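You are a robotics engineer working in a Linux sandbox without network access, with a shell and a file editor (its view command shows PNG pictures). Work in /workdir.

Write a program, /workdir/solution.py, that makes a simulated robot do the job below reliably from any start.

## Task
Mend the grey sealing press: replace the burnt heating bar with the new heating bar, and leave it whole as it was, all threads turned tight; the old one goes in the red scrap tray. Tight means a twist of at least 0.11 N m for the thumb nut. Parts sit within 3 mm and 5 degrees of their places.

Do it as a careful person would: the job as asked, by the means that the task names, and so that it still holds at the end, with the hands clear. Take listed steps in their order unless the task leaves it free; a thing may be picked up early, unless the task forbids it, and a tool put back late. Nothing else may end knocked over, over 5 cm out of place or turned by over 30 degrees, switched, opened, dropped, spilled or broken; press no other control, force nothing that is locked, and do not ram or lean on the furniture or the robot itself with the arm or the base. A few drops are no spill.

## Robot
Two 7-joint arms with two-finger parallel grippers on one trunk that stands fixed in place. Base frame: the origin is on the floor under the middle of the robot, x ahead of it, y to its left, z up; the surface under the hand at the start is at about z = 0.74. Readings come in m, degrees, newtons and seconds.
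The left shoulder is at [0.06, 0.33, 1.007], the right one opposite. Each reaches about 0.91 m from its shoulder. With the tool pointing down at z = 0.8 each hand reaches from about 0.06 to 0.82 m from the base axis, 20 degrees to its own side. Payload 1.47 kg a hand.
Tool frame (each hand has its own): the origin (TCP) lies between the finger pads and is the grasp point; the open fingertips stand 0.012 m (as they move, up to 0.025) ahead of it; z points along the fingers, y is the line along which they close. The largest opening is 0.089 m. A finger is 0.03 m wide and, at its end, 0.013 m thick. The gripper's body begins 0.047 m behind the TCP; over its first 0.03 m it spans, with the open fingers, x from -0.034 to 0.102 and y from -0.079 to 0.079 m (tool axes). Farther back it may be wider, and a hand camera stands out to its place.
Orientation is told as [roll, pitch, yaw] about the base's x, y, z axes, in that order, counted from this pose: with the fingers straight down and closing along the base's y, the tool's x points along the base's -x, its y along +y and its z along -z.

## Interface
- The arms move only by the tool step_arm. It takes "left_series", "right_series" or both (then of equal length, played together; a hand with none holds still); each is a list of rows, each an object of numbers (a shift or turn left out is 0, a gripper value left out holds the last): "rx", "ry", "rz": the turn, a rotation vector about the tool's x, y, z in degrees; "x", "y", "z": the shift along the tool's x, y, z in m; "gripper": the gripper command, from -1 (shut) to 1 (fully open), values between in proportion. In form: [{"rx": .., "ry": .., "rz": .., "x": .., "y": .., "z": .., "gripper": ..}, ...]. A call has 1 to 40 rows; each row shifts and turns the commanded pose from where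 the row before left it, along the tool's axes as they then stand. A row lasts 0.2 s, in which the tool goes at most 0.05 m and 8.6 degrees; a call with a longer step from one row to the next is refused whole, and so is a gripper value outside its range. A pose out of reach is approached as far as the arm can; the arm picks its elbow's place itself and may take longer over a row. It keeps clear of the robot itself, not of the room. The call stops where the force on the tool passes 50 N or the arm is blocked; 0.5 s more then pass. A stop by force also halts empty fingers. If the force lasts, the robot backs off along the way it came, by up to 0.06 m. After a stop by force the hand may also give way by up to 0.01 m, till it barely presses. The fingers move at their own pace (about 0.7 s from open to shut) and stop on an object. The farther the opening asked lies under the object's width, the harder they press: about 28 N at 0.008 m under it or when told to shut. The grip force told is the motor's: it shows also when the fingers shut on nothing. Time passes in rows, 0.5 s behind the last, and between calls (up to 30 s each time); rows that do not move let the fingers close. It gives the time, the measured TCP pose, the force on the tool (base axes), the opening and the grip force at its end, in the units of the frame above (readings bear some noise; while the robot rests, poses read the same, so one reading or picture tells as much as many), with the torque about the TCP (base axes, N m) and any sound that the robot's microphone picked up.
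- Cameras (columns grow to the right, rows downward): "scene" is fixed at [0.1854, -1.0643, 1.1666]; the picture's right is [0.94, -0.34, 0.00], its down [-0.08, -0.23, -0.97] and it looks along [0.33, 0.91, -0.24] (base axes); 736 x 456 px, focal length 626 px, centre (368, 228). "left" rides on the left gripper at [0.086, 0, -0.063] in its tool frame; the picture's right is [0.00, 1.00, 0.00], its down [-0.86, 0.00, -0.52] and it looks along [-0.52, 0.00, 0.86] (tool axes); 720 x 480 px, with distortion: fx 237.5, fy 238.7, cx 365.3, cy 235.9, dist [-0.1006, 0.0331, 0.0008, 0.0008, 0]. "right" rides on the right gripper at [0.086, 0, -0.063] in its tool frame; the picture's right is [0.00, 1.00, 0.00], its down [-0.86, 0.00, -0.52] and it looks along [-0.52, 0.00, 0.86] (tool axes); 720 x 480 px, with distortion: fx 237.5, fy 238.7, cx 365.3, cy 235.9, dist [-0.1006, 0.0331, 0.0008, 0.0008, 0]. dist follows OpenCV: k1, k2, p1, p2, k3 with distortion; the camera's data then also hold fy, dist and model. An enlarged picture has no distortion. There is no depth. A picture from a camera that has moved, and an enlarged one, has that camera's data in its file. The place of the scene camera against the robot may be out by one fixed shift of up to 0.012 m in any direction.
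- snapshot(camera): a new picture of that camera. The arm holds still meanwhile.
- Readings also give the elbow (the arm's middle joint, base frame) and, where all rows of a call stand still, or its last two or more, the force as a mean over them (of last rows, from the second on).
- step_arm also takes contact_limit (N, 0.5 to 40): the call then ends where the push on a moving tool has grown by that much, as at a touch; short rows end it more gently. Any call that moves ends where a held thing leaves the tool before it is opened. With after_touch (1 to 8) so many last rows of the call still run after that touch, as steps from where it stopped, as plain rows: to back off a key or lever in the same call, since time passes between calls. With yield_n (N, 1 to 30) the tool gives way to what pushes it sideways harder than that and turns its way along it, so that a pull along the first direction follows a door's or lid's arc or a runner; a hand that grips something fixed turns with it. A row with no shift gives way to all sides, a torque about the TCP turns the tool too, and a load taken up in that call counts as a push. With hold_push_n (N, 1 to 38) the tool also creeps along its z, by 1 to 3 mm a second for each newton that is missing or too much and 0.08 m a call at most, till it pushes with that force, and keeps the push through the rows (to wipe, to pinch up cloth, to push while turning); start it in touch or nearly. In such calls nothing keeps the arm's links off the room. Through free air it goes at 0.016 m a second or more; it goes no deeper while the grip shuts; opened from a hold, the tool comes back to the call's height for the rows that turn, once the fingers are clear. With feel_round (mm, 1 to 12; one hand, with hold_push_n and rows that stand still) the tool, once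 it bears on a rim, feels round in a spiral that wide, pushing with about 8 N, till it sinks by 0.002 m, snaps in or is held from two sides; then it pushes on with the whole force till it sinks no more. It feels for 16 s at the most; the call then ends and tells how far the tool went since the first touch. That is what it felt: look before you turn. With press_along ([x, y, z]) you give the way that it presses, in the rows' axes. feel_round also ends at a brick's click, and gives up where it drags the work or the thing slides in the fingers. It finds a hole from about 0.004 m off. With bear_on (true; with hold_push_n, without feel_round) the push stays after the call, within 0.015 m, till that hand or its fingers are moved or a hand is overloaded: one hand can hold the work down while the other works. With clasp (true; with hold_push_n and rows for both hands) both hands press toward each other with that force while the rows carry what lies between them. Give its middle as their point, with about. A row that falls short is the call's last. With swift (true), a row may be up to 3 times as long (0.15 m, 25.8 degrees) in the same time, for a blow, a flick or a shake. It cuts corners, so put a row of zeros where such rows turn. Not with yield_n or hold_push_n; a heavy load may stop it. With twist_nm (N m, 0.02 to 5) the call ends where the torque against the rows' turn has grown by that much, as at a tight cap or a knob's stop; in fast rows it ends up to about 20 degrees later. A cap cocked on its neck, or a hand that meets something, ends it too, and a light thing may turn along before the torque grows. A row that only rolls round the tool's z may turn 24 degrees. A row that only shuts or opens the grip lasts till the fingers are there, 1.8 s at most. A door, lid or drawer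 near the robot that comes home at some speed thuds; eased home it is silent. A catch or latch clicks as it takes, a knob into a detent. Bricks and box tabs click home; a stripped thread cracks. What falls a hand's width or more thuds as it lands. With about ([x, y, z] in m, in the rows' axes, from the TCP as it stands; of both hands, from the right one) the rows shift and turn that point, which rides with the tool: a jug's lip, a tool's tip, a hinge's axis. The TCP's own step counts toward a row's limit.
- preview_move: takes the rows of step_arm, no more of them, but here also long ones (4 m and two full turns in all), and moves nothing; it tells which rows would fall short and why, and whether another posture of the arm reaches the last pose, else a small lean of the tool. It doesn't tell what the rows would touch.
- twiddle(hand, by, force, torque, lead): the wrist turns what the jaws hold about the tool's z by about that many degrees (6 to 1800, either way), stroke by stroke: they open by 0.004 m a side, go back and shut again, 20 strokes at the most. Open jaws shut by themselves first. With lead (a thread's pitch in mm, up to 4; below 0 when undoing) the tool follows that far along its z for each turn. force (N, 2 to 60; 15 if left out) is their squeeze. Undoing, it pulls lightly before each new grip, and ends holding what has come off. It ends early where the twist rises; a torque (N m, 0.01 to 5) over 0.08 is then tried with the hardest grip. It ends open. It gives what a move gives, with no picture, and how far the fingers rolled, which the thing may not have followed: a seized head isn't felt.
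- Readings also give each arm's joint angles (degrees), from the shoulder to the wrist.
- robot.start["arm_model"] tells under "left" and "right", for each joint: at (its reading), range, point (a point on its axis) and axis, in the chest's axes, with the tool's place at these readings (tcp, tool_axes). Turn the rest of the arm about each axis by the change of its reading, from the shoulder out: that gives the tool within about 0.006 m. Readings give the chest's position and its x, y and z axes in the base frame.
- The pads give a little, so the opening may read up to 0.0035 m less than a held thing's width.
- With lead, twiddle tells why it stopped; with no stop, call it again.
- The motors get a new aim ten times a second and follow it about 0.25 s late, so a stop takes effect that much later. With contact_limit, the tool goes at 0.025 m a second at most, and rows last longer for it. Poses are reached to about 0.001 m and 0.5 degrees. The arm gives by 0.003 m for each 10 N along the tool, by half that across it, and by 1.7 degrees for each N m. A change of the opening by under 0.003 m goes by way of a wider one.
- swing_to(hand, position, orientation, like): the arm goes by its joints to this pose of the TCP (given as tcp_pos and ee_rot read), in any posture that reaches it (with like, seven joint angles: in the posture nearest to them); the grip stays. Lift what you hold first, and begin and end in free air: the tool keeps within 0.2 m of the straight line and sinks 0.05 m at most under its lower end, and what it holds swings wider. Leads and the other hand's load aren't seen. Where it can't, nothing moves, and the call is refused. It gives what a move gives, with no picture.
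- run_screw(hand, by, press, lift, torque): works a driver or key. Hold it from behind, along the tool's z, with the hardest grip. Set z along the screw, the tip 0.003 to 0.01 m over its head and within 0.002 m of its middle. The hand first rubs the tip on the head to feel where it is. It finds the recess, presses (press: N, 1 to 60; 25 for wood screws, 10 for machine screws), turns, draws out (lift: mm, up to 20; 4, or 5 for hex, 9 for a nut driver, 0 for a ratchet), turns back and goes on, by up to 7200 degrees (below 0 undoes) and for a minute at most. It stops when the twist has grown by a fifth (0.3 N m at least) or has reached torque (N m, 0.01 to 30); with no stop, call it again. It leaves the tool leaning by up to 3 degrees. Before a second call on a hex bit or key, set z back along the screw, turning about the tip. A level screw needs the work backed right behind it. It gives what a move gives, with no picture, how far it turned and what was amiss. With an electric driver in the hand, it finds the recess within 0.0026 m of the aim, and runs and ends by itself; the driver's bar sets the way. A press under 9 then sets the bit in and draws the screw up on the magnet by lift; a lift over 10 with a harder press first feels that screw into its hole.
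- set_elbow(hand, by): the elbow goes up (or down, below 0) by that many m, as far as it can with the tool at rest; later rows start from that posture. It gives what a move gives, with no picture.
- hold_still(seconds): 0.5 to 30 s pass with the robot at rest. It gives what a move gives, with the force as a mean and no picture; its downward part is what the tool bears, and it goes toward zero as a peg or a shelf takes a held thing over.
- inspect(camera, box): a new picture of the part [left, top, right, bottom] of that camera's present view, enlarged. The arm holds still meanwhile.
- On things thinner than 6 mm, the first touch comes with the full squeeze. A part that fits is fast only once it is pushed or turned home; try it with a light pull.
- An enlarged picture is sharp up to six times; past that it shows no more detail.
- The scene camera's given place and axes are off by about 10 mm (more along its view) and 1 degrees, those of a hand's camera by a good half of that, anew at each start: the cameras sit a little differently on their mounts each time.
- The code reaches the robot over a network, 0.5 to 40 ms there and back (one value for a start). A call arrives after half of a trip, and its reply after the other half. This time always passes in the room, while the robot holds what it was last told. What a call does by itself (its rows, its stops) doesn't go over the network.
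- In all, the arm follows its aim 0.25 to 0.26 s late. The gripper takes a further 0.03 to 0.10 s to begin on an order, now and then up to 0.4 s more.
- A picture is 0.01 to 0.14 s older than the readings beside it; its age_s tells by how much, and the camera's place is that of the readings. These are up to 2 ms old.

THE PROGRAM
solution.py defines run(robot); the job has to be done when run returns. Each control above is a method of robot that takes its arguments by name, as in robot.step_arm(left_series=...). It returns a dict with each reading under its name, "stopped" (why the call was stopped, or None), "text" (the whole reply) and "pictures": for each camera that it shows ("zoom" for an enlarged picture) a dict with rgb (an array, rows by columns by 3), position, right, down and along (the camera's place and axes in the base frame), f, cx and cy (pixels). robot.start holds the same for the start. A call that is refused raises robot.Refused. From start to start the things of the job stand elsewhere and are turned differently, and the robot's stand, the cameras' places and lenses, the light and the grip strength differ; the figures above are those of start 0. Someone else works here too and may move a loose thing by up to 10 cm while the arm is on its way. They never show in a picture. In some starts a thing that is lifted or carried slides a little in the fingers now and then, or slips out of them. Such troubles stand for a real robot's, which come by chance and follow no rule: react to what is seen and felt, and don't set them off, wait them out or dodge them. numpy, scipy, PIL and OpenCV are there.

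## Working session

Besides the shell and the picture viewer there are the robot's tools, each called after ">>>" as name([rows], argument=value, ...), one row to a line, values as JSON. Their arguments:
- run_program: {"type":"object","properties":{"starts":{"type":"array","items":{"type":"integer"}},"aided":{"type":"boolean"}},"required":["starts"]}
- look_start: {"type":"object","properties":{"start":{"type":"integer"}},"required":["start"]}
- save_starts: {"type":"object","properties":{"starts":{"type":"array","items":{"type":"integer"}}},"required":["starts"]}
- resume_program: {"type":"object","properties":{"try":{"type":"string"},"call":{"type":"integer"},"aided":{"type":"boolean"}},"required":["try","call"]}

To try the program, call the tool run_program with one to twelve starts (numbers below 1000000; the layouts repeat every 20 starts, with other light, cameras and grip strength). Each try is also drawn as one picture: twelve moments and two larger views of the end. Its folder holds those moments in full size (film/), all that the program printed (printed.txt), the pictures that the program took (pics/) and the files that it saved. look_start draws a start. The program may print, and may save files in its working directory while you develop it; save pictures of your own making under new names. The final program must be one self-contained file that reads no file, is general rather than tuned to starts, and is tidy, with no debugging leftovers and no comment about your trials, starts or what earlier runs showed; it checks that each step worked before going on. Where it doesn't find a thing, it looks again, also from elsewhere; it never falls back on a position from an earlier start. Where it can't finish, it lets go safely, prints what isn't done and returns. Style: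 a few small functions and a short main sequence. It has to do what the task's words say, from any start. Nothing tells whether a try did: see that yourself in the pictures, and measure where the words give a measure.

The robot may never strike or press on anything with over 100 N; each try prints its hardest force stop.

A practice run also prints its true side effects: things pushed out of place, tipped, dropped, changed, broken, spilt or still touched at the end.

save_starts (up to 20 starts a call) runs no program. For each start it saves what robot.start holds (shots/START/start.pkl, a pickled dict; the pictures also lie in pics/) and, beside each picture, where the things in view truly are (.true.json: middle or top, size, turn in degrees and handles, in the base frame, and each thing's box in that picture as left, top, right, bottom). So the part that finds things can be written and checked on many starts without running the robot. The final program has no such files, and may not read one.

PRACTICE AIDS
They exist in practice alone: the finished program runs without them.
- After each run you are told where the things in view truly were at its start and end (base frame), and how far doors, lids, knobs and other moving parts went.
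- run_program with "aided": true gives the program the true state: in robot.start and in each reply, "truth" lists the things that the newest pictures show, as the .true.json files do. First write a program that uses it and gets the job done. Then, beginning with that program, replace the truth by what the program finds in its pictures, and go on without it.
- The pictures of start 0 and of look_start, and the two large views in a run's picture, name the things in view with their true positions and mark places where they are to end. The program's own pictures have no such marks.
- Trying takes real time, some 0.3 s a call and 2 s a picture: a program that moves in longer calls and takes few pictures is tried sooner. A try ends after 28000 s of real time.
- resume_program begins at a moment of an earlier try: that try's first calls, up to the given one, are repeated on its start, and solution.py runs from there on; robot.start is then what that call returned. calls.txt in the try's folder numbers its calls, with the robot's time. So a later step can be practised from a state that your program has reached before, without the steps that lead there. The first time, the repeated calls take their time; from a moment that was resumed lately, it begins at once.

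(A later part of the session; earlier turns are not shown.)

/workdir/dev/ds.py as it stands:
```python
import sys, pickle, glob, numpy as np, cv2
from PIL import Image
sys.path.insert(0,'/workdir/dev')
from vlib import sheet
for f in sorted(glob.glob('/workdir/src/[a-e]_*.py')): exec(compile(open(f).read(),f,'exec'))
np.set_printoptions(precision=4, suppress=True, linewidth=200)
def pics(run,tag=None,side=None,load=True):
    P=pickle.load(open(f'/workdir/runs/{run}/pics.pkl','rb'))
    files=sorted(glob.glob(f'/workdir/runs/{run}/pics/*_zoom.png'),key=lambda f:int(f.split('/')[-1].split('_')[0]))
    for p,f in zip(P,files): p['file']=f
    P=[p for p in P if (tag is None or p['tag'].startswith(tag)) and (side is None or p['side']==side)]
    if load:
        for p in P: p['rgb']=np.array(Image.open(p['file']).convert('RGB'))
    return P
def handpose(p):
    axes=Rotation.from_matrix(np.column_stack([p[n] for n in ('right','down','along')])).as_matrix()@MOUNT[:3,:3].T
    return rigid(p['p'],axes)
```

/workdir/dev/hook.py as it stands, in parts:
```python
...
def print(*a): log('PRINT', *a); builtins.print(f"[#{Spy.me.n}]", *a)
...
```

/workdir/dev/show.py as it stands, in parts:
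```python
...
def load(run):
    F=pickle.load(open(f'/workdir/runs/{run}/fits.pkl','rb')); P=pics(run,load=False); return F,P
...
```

View /workdir/m.png

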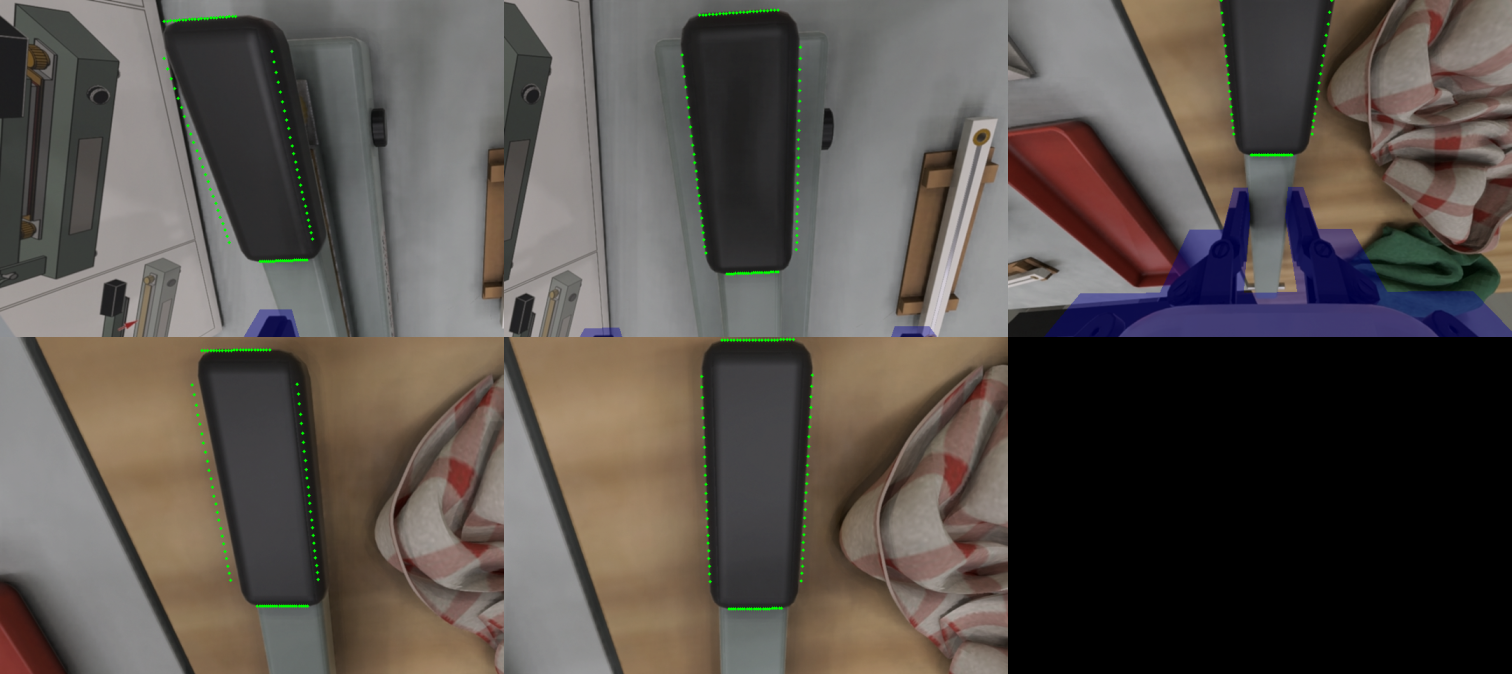

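```bash
cd /workdir && for s in 3 6 12 14; do echo == $s; grep -v '^  #\|SEARCH\|FINGERS' runs/016_start$s/log.txt | cut -c1-230 ; done | head -150; python - <<'EOF'
import pickle
F=pickle.load(open('/workdir/runs/016_start12/fits.pkl','rb'))
for t in F[-1]['truth']: print(t)
EOF
```

```text
== 3
STEP move #18 t=8.9 ['press arm', '[ 582. -412.  740.] [  0.   0. 175.]']
FIT 4 ARM loose [620.3 -56.7 804.8] [-0.1  0.6 91.2] moved [ 3.3 -0.3  0.8] agree [0.75, 0.49] [([0.619, -0.061, 0.798], -88.0, 0), ([0.619, -0.046, 0.827], -88.0, 0)]
STEP put #41 t=45.7 ['right', '[ 582. -412.  740.] [  0.   0. 175.]']
FIT 5 ARM hand [ 583.1 -411.7  772.1] [ -0.   -0.4 175.1] moved [-1.6  0.   0. ] agree [1.0, 1.0] [([0.619, -0.061, 0.798], -88.0, 0), ([0.571, -0.411, 0.794], -5.0, 1)]
FIT 6 ARM loose [ 583.6 -412.3  751.6] [ -0.1  -1.9 175.1] moved [-1.3 -0.5 10.3] agree [0.5, 0.98] [([0.619, -0.061, 0.798], -88.0, 0), ([0.57, -0.412, 0.762], -5.0, 0)]
FIT 7 NUTS flat [619.  -60.4 792. ] [ 0.  -0.  91.6] moved [-0.4  1.  -0. ] agree [0.89, 0.86] [([0.616, 0.055, 0.803], -88.0, 0), ([0.623, -0.177, 0.803], -88.0, 0)]
STEP move #69 t=78.0 ['thumb nut', '[ 584. -288.  740.] [ 0.  0. 90.]']
FIT 8 NUT loose [ 623.5 -177.   793.2] [-0.6  0.7 91.6] moved [-0.7 -1.3 -1.8] agree [0.95] [([0.616, 0.055, 0.803], -88.0, 0), ([0.623, -0.177, 0.803], -88.0, 0)]
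STEP unscrew #75 t=84.7 ['right', 'thumb nut']
STEP put #179 t=240.2 ['right', '[ 584. -288.  740.] [ 0.  0. 90.]']
FIT 9 NUT hand [ 584.5 -288.6  757.5] [  0.    1.6 -80.9] moved [ 0.8  0.1 -2.3] agree [1.0] [([0.616, 0.055, 0.803], -88.0, 0), ([0.584, -0.287, 0.768], -178.0, 0)]
FIT 10 NUT loose [ 584.  -287.1  738.1] [  0.7  -0.7 -80.8] moved [-0.8 -0.1  0. ] agree [0.91] [([0.616, 0.055, 0.803], -88.0, 0), ([0.584, -0.286, 0.748], -178.0, 0)]
STEP move #196 t=263.0 ['thumb nut', '[520. -74. 740.] [ 0.  0. 90.]']
FIT 11 NUT loose [615.7  54.9 793.9] [-0.5 -0.4 91.6] moved [-0.6 -0.  -1.1] agree [0.84] [([0.616, 0.055, 0.803], -88.0, 0), ([0.584, -0.286, 0.748], -178.0, 0)]
STEP unscrew #203 t=272.4 ['left', 'thumb nut']
STEP put #296 t=411.2 ['left', '[520. -74. 740.] [ 0.  0. 90.]']
FIT 12 NUT hand [521.4 -72.7 756.2] [ 0.   0.3 81.1] moved [ 0.9 -0.  -2.3] agree [1.0] [([0.521, -0.074, 0.767], 168.0, 0), ([0.584, -0.286, 0.748], -178.0, 0)]
FIT 13 NUT loose [518.9 -76.  737.6] [ 0.1 -0.6 80.8] moved [-1.4  0.1  0. ] agree [0.89] [([0.519, -0.076, 0.748], 168.0, 0), ([0.584, -0.286, 0.748], -178.0, 0)]
STEP move #316 t=437.3 ['cloth cover', '[372.  90. 740.] [ 0.  0. 80.]']
FIT 14 COVER loose [619.5 -65.8 787.5] [ 0.2 -2.  91.7] moved [-5.4 -0.4 -4.5] agree [0.7, 1.0] [([0.62, -0.061, 0.798], -88.0, 0)]
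PRINT the cloth cover slipped out of the right hand; trying again
STEP move #347 t=471.8 ['cloth cover', '[372.  90. 740.] [ 0.  0. 80.]']
FIT 15 COVER loose [623.3 -73.3 768.4] [ 0.7  0.4 91.7] moved [ -8.3  -3.7 -18.8] agree [0.48, 0.75] [([0.674, -0.066, 0.746], -88.0, 0)]
PRINT the fingers met something on their way down; trying again
STEP move #367 t=491.2 ['cloth cover', '[372.  90. 740.] [ 0.  0. 80.]']
FIT 16 COVER loose [623.5 -72.7 767.4] [ 0.5  0.8 91.7] moved [ 0.6 -0.2 -1. ] agree [0.48, 0.76] [([0.674, -0.066, 0.746], -88.0, 0)]
PRINT the fingers met something on their way down; trying again
STEP move #385 t=508.1 ['cloth cover', '[372.  90. 740.] [ 0.  0. 80.]']
FIT 17 COVER loose [622.9 -72.8 767.2] [-0.   0.7 91.6] moved [-0.1  0.6 -0.2] agree [0.48, 0.75] [([0.674, -0.066, 0.746], -88.0, 0)]
PRINT the fingers met something on their way down; trying again
STEP move #405 t=526.4 ['cloth cover', '[372.  90. 740.] [ 0.  0. 80.]']
FIT 18 COVER loose [623.2 -72.5 768. ] [ 0.4  0.6 91.7] moved [ 0.3 -0.3  0.8] agree [0.48, 0.74] [([0.674, -0.066, 0.746], -88.0, 0)]
PRINT The press is not mended: the fingers met something on their way down
== 6
STEP move #18 t=8.0 ['press arm', '[ 596. -310.  740.] [  0.   0. 175.]']
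FIT 4 ARM loose [609.2  45.  818.5] [ 1.  -4.2 87.9] moved [ 3.  -7.2 14.5] agree [0.41, 0.99] [([0.611, 0.044, 0.798], -93.0, 0), ([0.612, 0.059, 0.827], -93.0, 0)]
STEP put #48 t=48.9 ['right', '[ 596. -310.  740.] [  0.   0. 175.]']
FIT 5 ARM hand [ 593.  -310.8  769.8] [  0.1  -2.5 174.6] moved [ 3.5  0.2 -2.7] agree [1.0, 1.0] [([0.611, 0.044, 0.798], -93.0, 0), ([0.582, -0.309, 0.779], -6.0, 4)]
PRINT the press arm does not go down into its place; trying again
STEP move #61 t=67.9 ['press arm', '[ 596. -310.  740.] [  0.   0. 175.]']
STEP put #61 t=67.9 ['right', '[ 596. -310.  740.] [  0.   0. 175.]']
FIT 6 ARM hand [ 597.  -310.7  770.4] [  0.2   0.6 175.5] moved [-0.1  0.  -2. ] agree [1.0, 1.0] [([0.611, 0.044, 0.798], -93.0, 0), ([0.586, -0.309, 0.782], -5.0, 6)]
PRINT the press arm does not go down into its place; trying again
STEP move #70 t=80.4 ['press arm', '[ 596. -310.  740.] [  0.   0. 175.]']
STEP put #70 t=80.4 ['right', '[ 596. -310.  740.] [  0.   0. 175.]']
FIT 7 ARM hand [ 596.5 -309.8  769.5] [  0.    1.4 175.1] moved [-0.3 -0.1 -2.1] agree [1.0, 1.0] [([0.611, 0.044, 0.798], -93.0, 0), ([0.585, -0.309, 0.783], -5.0, 6)]
PRINT the press arm does not go down into its place; trying again
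STEP move #82 t=95.4 ['press arm', '[ 596. -310.  740.] [  0.   0. 175.]']
STEP put #82 t=95.4 ['right', '[ 596. -310.  740.] [  0.   0. 175.]']
FIT 8 ARM hand [ 596.8 -309.8  770.3] [  0.1   1.4 174.8] moved [-0.3 -0.1 -2.2] agree [1.0, 1.0] [([0.611, 0.044, 0.798], -93.0, 0), ([0.585, -0.308, 0.786], -5.0, 4)]
PRINT the press arm does not go down into its place; trying again
STEP move #90 t=107.7 ['press arm', '[ 596. -310.  740.] [  0.   0. 175.]']
STEP put #90 t=107.7 ['right', '[ 596. -310.  740.] [  0.   0. 175.]']
FIT 9 ARM hand [ 597.1 -309.9  769.2] [  0.1   1.3 175.3] moved [-0.4 -0.1 -2.3] agree [1.0, 1.0] [([0.611, 0.044, 0.798], -93.0, 0), ([0.585, -0.309, 0.788], -5.0, 3)]
FIT 10 ARM loose [ 599.2 -312.2  751.7] [  0.6  -1.7 175.2] moved [-3.5  1.5  7. ] agree [0.49, 0.97] [([0.611, 0.044, 0.798], -93.0, 0), ([0.585, -0.309, 0.762], -5.0, 0)]
FIT 11 NUTS flat [611.1  43.7 792. ] [ 0.   0.  87.3] moved [ 1.7 -9.1 -0. ] agree [0.83, 1.0] [([0.616, 0.16, 0.803], -93.0, 0), ([0.606, -0.072, 0.803], -93.0, 0)]
STEP move #116 t=137.9 ['thumb nut', '[434.  74. 740.] [ 0.  0. 90.]']
FIT 12 NUT loose [606.1 -72.2 792.6] [-0.1  0.4 87.3] moved [ 0.  -0.5 -2.4] agree [0.91] [([0.616, 0.16, 0.803], -93.0, 0), ([0.606, -0.072, 0.803], -93.0, 0)]
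STEP unscrew #123 t=147.9 ['right', 'thumb nut']
STEP put #239 t=319.4 ['right', '[434.  74. 740.] [ 0.  0. 90.]']
FIT 13 NUT hand [433.8  72.4 758.1] [ -0.1  -0.7 -80.8] moved [ 1.8  0.2 -1.5] agree [1.0] [([0.617, 0.16, 0.803], -93.0, 0), ([0.433, 0.074, 0.768], 86.0, 0)]
FIT 14 NUT loose [433.8  75.4 738. ] [  0.4  -0.7 -81. ] moved [-0.9 -0.1  0.1] agree [0.83] [([0.617, 0.16, 0.803], -93.0, 0), ([0.434, 0.076, 0.748], 86.0, 0)]
STEP move #260 t=345.0 ['thumb nut', '[708. 136. 740.] [ 0.  0. 90.]']
FIT 15 NUT loose [617.  160.  793.4] [-0.6 -0.3 87.3] moved [ 0.5 -0.5 -1.6] agree [0.91] [([0.617, 0.16, 0.803], -93.0, 0), ([0.434, 0.076, 0.748], 86.0, 0)]
STEP unscrew #267 t=354.3 ['left', 'thumb nut']
STEP put #363 t=504.9 ['left', '[708. 136. 740.] [ 0.  0. 90.]']
FIT 16 NUT hand [707.4 137.1 757.2] [ 0.2  0.  80.9] moved [ 1.1 -0.1 -2.1] agree [1.0] [([0.707, 0.136, 0.767], 64.0, 0), ([0.434, 0.076, 0.748], 86.0, 0)]
FIT 17 NUT loose [707.9 133.9 738.9] [-0.5 -0.7 81.1] moved [-1.5  0.1  0.9] agree [0.92] [([0.708, 0.134, 0.748], 64.0, 0), ([0.434, 0.076, 0.748], 86.0, 0)]
STEP move #385 t=533.3 ['cloth cover', '[ 628. -154.  740.] [ 0.  0. 40.]']
PRINT the right hand fell short: out of reach; trying again
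STEP move #390 t=543.7 ['cloth cover', '[ 628. -154.  740.] [ 0.  0. 40.]']
PRINT the right hand fell short: out of reach; trying again
STEP move #393 t=545.9 ['cloth cover', '[ 628. -154.  740.] [ 0.  0. 40.]']
PRINT the right hand fell short: out of reach; trying again
STEP move #396 t=548.0 ['cloth cover', '[ 628. -154.  740.] [ 0.  0. 40.]']
PRINT the right hand fell short: out of reach; trying again
STEP move #399 t=550.2 ['cloth cover', '[ 628. -154.  740.] [ 0.  0. 40.]']
PRINT The press is not mended: the right hand fell short: out of reach
== 12
STEP move #18 t=8.2 ['press arm', '[ 572. -410.  740.] [0. 0. 7.]']
FIT 4 ARM loose [582.7  49.5 806.3] [ 1.   0.2 73.2] moved [ 1.6 -0.2  2.3] agree [0.75, 0.49] [([0.584, 0.051, 0.798], -107.0, 0), ([0.588, 0.065, 0.827], -107.0, 0)]
STEP put #43 t=46.1 ['right', '[ 572. -410.  740.] [0. 0. 7.]']
FIT 5 ARM hand [ 577.1 -409.2  767.1] [ 0.  -1.7  6.7] moved [ 6.   0.  -3.2] agree [1.0, 1.0] [([0.584, 0.051, 0.798], -107.0, 0), ([0.588, -0.408, 0.786], -173.0, 0)]
FIT 6 ARM loose [ 571.4 -409.4  742.2] [-0.2 -0.   6.9] moved [-1.7  0.2 -2.2] agree [0.75, 0.5] [([0.584, 0.051, 0.798], -107.0, 0), ([0.584, -0.408, 0.762], -173.0, 0)]
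FIT 7 NUTS flat [584.   50.9 792. ] [ 0.   0.  73.1] moved [ 3.4 -1.1 -0. ] agree [0.8, 0.95] [([0.617, 0.162, 0.803], -107.0, 0), ([0.551, -0.06, 0.803], -107.0, 0)]
STEP move #76 t=90.0 ['thumb nut', '[418. 150. 740.] [ 0.  0. 72.]']
FIT 8 NUT loose [551.1 -60.1 793.5] [-0.8  0.6 73.1] moved [ 0.3 -0.6 -1.5] agree [0.92] [([0.617, 0.162, 0.803], -107.0, 0), ([0.551, -0.06, 0.803], -107.0, 0)]
STEP unscrew #83 t=99.9 ['right', 'thumb nut']
STEP put #181 t=247.5 ['right', '[418. 150. 740.] [ 0.  0. 72.]']
FIT 9 NUT hand [418.5 147.7 759. ] [ -0.1   0.  -80.9] moved [ 1.7 -0.1 -1.5] agree [1.0] [([0.617, 0.162, 0.803], -106.0, 0), ([0.418, 0.149, 0.77], 38.0, 0)]
FIT 10 NUT loose [418.4 152.6 738.7] [  0.2  -0.9 -80.8] moved [-1.8  0.6  1.4] agree [0.91] [([0.617, 0.162, 0.803], -106.0, 0), ([0.418, 0.153, 0.748], 38.0, 0)]
STEP move #197 t=269.3 ['thumb nut', '[ 404. -154.  740.] [ 0.  0. 72.]']
FIT 11 NUT loose [617.  162.3 794. ] [-0.5 -0.6 73.1] moved [ 0.2  0.7 -1. ] agree [0.81] [([0.617, 0.162, 0.803], -106.0, 0), ([0.418, 0.153, 0.748], 38.0, 0)]
STEP unscrew #204 t=279.1 ['left', 'thumb nut']
STEP put #298 t=418.8 ['left', '[ 404. -154.  740.] [ 0.  0. 72.]']
FIT 12 NUT hand [ 405.9 -152.2  758. ] [-0.   1.7 81. ] moved [ 1.1 -0.1 -3. ] agree [1.0] [([0.406, -0.153, 0.768], 146.0, 0), ([0.418, 0.153, 0.748], 38.0, 0)]
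FIT 13 NUT loose [ 404.1 -156.5  738.4] [-0.8 -0.8 81.1] moved [-0.8 -0.2  0.1] agree [0.89] [([0.404, -0.157, 0.748], 146.0, 0), ([0.418, 0.153, 0.748], 38.0, 0)]
STEP move #314 t=442.4 ['cloth cover', '[486.  94. 740.] [ 0.  0. 82.]']
FIT 14 COVER loose [586.   55.8 787.4] [ 0.1  1.9 73.3] moved [ 5.3 -0.4 -4.6] agree [0.71, 1.0] [([0.584, 0.051, 0.798], -107.0, 0)]
STEP put #340 t=467.3 ['left', '[486.  94. 740.] [ 0.  0. 82.]']
FIT 15 COVER hand [484.9  93.4 757.3] [ 0.3 -2.2 82. ] moved [ 0.7 -0.1 -1.3] agree [1.0, 1.0] [([0.484, 0.088, 0.766], -98.0, 2)]
FIT 16 COVER loose [486.7  94.2 734.3] [ 0.1  2.9 82. ] moved [-0.7 -0.3 -2.7] agree [0.72, 0.99] [([0.486, 0.09, 0.746], -98.0, 0)]
STEP move #360 t=489.9 ['burnt heating bar', 'scrap tray', '[0. 0. 4.] [0. 0. 0.]']
FIT 17 OLD_BAR loose [584.3  51.3 791.9] [-0.  -0.2 73.4] moved [ 0.5 -0.1 -0.1] agree [1.0, 1.0] [([0.584, 0.051, 0.796], -106.0, 0)]
FIT 18 TRAY flat [ 580.4 -210.8  740. ] [ -0.   -0.  172.2] moved [-0.2 -1.3 -0. ] agree [0.46, 0.5] [([0.58, -0.212, 0.751], 172.0, 0)]
STEP put #388 t=523.9 ['right', '[ 580.4 -210.8  744. ] [ -0.   -0.  172.2]']
FIT 19 OLD_BAR hand [ 579.7 -210.9  765.3] [-0.1  0.1 -7.7] moved [-0.3 -0.   0. ] agree [1.0, 1.0] [([0.58, -0.211, 0.77], -8.0, 0)]
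FIT 20 OLD_BAR loose [ 580.6 -210.7  744.7] [ 0.1  0.5 -7.7] moved [-0.4 -0.2  1. ] agree [1.0, 1.0] [([0.581, -0.211, 0.748], -8.0, 0)]
STEP move #408 t=544.5 ['new heating bar', 'press', '[0. 0. 0.] [0. 0. 0.]']
FIT 21 NEW_BAR loose [399.6  -7.  752.1] [ 0.4 -0.1 88. ] moved [-1.   0.4  0.1] agree [0.98, 1.0] [([0.399, -0.007, 0.756], -92.0, 0)]
FIT 22 PINS flat [584.2  50.5 792. ] [-0.   0.  73.2] moved [-0.3 -0.3 -0. ] agree [1.0, 1.0] [([0.586, 0.071, 0.789], -106.0, 0)]
STEP put #435 t=574.6 ['left', '[584.2  50.5 792. ] [-0.   0.  73.2]']
FIT 23 NEW_BAR hand [584.8  49.5 811.4] [-0.  -0.3 73.2] moved [-0.7 -0.  -0.6] agree [1.0, 1.0] [([0.585, 0.049, 0.817], -107.0, 1)]
FIT 24 NEW_BAR loose [584.3  50.4 792.4] [ 0.6  0.  73.1] moved [-0.1  0.1  1. ] agree [0.95, 1.0] [([0.584, 0.05, 0.796], -107.0, 0)]
STEP move #457 t=594.8 ['cloth cover', 'press', '[0. 0. 0.] [0. 0. 0.]']
FIT 25 COVER loose [487.   94.4 734.2] [ 0.   2.9 82.1] moved [ 0.2 -0.3 -0.2] agree [0.72, 0.99] [([0.486, 0.09, 0.746], -98.0, 0)]
PRINT the left hand fell short: out of reach; trying again
STEP move #483 t=624.8 ['cloth cover', 'press', '[0. 0. 0.] [0. 0. 0.]']
FIT 26 NEW_BAR flat [584.7  50.3 792. ] [ 0. -0. 73.] moved [-0.  -0.6  0. ] agree [0.91, 0.97] [([0.584, 0.05, 0.796], -107.0, 0)]
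STEP put #487 t=626.9 ['left', '[584.2  50.5 792. ] [-0.   0.  73.2]']
FIT 27 COVER hand [583.1  51.4 811.1] [-0.1 -3.2 73. ] moved [ 0.2 -0.1 -1.4] agree [1.0, 1.0] [([0.581, 0.046, 0.82], -107.0, 3)]
FIT 28 COVER loose [585.8  54.5 787.6] [ 0.3  2.1 73.5] moved [-0.1  0.  -1.2] agree [0.72, 0.99] [([0.584, 0.05, 0.798], -106.0, 0)]
PRINT the cloth cover is not in its place; trying again
STEP move #512 t=657.1 ['cloth cover', 'press', '[0. 0. 0.] [0. 0. 0.]']
FIT 29 COVER loose [585.8  54.5 787.5] [ 0.5  2.1 73.5] moved [-0.1 -0.  -0.1] agree [0.72, 0.99] [([0.584, 0.05, 0.798], -106.0, 0)]
FIT 30 NEW_BAR flat [584.   50.1 792. ] [ 0.  0. 73.] moved [-0.4  0.1  0. ] agree [0.91, 1.0] [([0.584, 0.05, 0.796], -107.0, 0)]
STEP put #539 t=682.4 ['left', '[584.2  50.5 792. ] [-0.   0.  73.2]']
FIT 31 COVER hand [584.2  50.9 808.7] [ 0.3 -2.4 72.9] moved [ 1.4 -0.1 -1.4] agree [1.0, 1.0] [([0.582, 0.046, 0.818], -107.0, 2)]
FIT 32 COVER loose [585.6  54.3 788. ] [-0.   2.2 73.4] moved [-0.2 -0.2 -1. ] agree [0.73, 0.99] [([0.584, 0.05, 0.798], -107.0, 0)]
PRINT the cloth cover is not in its place; trying again
STEP move #565 t=712.8 ['cloth cover', 'press', '[0. 0. 0.] [0. 0. 0.]']
FIT 33 COVER loose [585.8  54.4 787.4] [-0.   2.1 73.3] moved [ 0.2 -0.2 -0.6] agree [0.72, 0.99] [([0.584, 0.05, 0.798], -107.0, 0)]
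FIT 34 NEW_BAR flat [584.4  50.3 792. ] [ 0.  -0.  72.9] moved [-0.2 -0.2  0. ] agree [0.91, 0.91] [([0.584, 0.05, 0.796], -107.0, 0)]
STEP put #594 t=738.4 ['left', '[584.2  50.5 792. ] [-0.   0.  73.2]']
FIT 35 COVER hand [583.9  52.1 806.2] [ 0.  -2.6 73.2] moved [-0.6 -0.2 -4.4] agree [1.0, 0.5] [([0.582, 0.047, 0.816], -107.0, 3)]
FIT 36 COVER loose [586.2  54.4 787.2] [ 0.1  2.  73.3] moved [ 0.4 -0.6 -1.2] agree [0.72, 1.0] [([0.584, 0.05, 0.798], -107.0, 0)]
PRINT the cloth cover is not in its place; trying again
STEP move #617 t=765.3 ['cloth cover', 'press', '[0. 0. 0.] [0. 0. 0.]']
FIT 37 COVER loose [585.9  54.4 787.5] [ 0.2  2.2 73.3] moved [-0.1  0.4  0.3] agree [0.72, 1.0] [([0.584, 0.05, 0.798], -107.0, 0)]
FIT 38 NEW_BAR flat [584.3  50.1 792. ] [ 0.  -0.  72.9] moved [-0.3 -0.1  0. ] agree [0.91, 0.91] [([0.584, 0.05, 0.796], -107.0, 0)]
STEP put #644 t=790.9 ['left', '[584.2  50.5 792. ] [-0.   0.  73.2]']
FIT 39 COVER hand [584.5  51.2 809. ] [ 0.1 -2.5 73. ] moved [-0.6 -0.1 -1.3] agree [1.0, 1.0] [([0.583, 0.046, 0.818], -107.0, 2)]
FIT 40 COVER loose [585.8  54.3 787.7] [-0.   2.1 73.2] moved [-0.5 -0.1 -1.1] agree [0.73, 1.0] [([0.584, 0.05, 0.798], -107.0, 0)]
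PRINT The press is not mended: the cloth cover is not in its place
== 14
STEP move #18 t=9.2 ['press arm', '[ 580. -412.  740.] [  0.   0. 176.]']
FIT 4 ARM loose [ 579.3 -134.7  818.3] [ 1.3 -4.1 96.1] moved [ 3.2 -1.7 14.3] agree [0.45, 0.99] [([0.582, -0.135, 0.798], -84.0, 0), ([0.581, -0.12, 0.827], -84.0, 0)]
STEP put #43 t=45.8 ['right', '[ 580. -412.  740.] [  0.   0. 176.]']
FIT 5 ARM hand [ 575.7 -411.8  767.5] [  0.1  -6.3 176.1] moved [ 4.6 -0.  -3.3] agree [0.93, 1.0] [([0.582, -0.135, 0.798], -84.0, 0), ([0.566, -0.411, 0.771], -4.0, 4)]
{'name': 'grey press body', 'centre': [0.586, 0.071, 0.789], 'size': [0.332, 0.088, 0.099], 'yaw': -107.0, 'tilt': 0, 'foot_top_z': [0.74, 0.839]}
{'name': 'new heating bar', 'centre': [0.584, 0.05, 0.796], 'size': [0.184, 0.014, 0.009], 'yaw': -107.0, 'tilt': 0, 'foot_top_z': [0.792, 0.801]}
{'name': 'cloth cover', 'centre': [0.584, 0.05, 0.798], 'size': [0.258, 0.025, 0.012], 'yaw': -107.0, 'tilt': 0, 'foot_top_z': [0.792, 0.804]}
{'name': 'press arm', 'centre': [0.584, -0.408, 0.762], 'size': [0.33, 0.052, 0.045], 'yaw': -173.0, 'tilt': 0, 'foot_top_z': [0.74, 0.785]}
{'name': 'thumb nut', 'centre': [0.404, -0.157, 0.748], 'size': [0.023, 0.023, 0.016], 'yaw': 146.0, 'tilt': 0, 'foot_top_z': [0.74, 0.756]}
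{'name': 'thumb nut', 'centre': [0.418, 0.153, 0.748], 'size': [0.023, 0.023, 0.016], 'yaw': 38.0, 'tilt': 0, 'foot_top_z': [0.74, 0.756]}
{'name': 'scrap tray', 'top': [0.58, -0.212, 0.744], 'size': [0.239, 0.079], 'yaw': 172.0}
{'name': 'card rest', 'centre': [0.4, -0.007, 0.746], 'size': [0.14, 0.044, 0.012], 'yaw': -92.0, 'tilt': 0, 'foot_top_z': [0.74, 0.752]}
{'name': 'red scrap tray', 'centre': [0.58, -0.212, 0.751], 'size': [0.245, 0.085, 0.022], 'yaw': 172.0, 'tilt': 0, 'foot_top_z': [0.74, 0.762]}
{'name': 'leaflet', 'centre': [0.85, -0.051, 0.873], 'size': [0.42, 0.193, 0.265], 'yaw': -89.0, 'tilt': 0, 'foot_top_z': [0.74, 1.005]}
{'name': 'red sample cone', 'centre': [0.589, 0.315, 0.806], 'size': [0.046, 0.046, 0.1], 'yaw': -90.0, 'tilt': 0, 'foot_top_z': [0.756, 0.856]}
{'name': 'blue sample cone', 'centre': [0.513, 0.315, 0.806], 'size': [0.046, 0.046, 0.1], 'yaw': -90.0, 'tilt': 0, 'foot_top_z': [0.756, 0.856]}
{'name': 'green sample cone', 'centre': [0.665, 0.315, 0.806], 'size': [0.046, 0.046, 0.1], 'yaw': -90.0, 'tilt': 0, 'foot_top_z': [0.756, 0.856]}
{'name': 'cone carrier', 'centre': [0.551, 0.315, 0.782], 'size': [0.08, 0.3, 0.085], 'yaw': -90.0, 'tilt': 0, 'foot_top_z': [0.74, 0.825]}
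{'name': 'yellow sample cone', 'centre': [0.437, 0.315, 0.806], 'size': [0.046, 0.046, 0.1], 'yaw': -90.0, 'tilt': 0, 'foot_top_z': [0.756, 0.856]}
{'name': 'green t-shirt', 'centre': [0.406, -0.585, 0.762], 'corners': [[0.295, -0.603, 0.755], [0.409, -0.68, 0.757], [0.512, -0.554, 0.75], [0.35, -0.468, 0.745]], 'top_z': 0.805}
```

```bash
cd /workdir/dev && python show.py 016_start12:14,15,16
```

```text
(no output)
```

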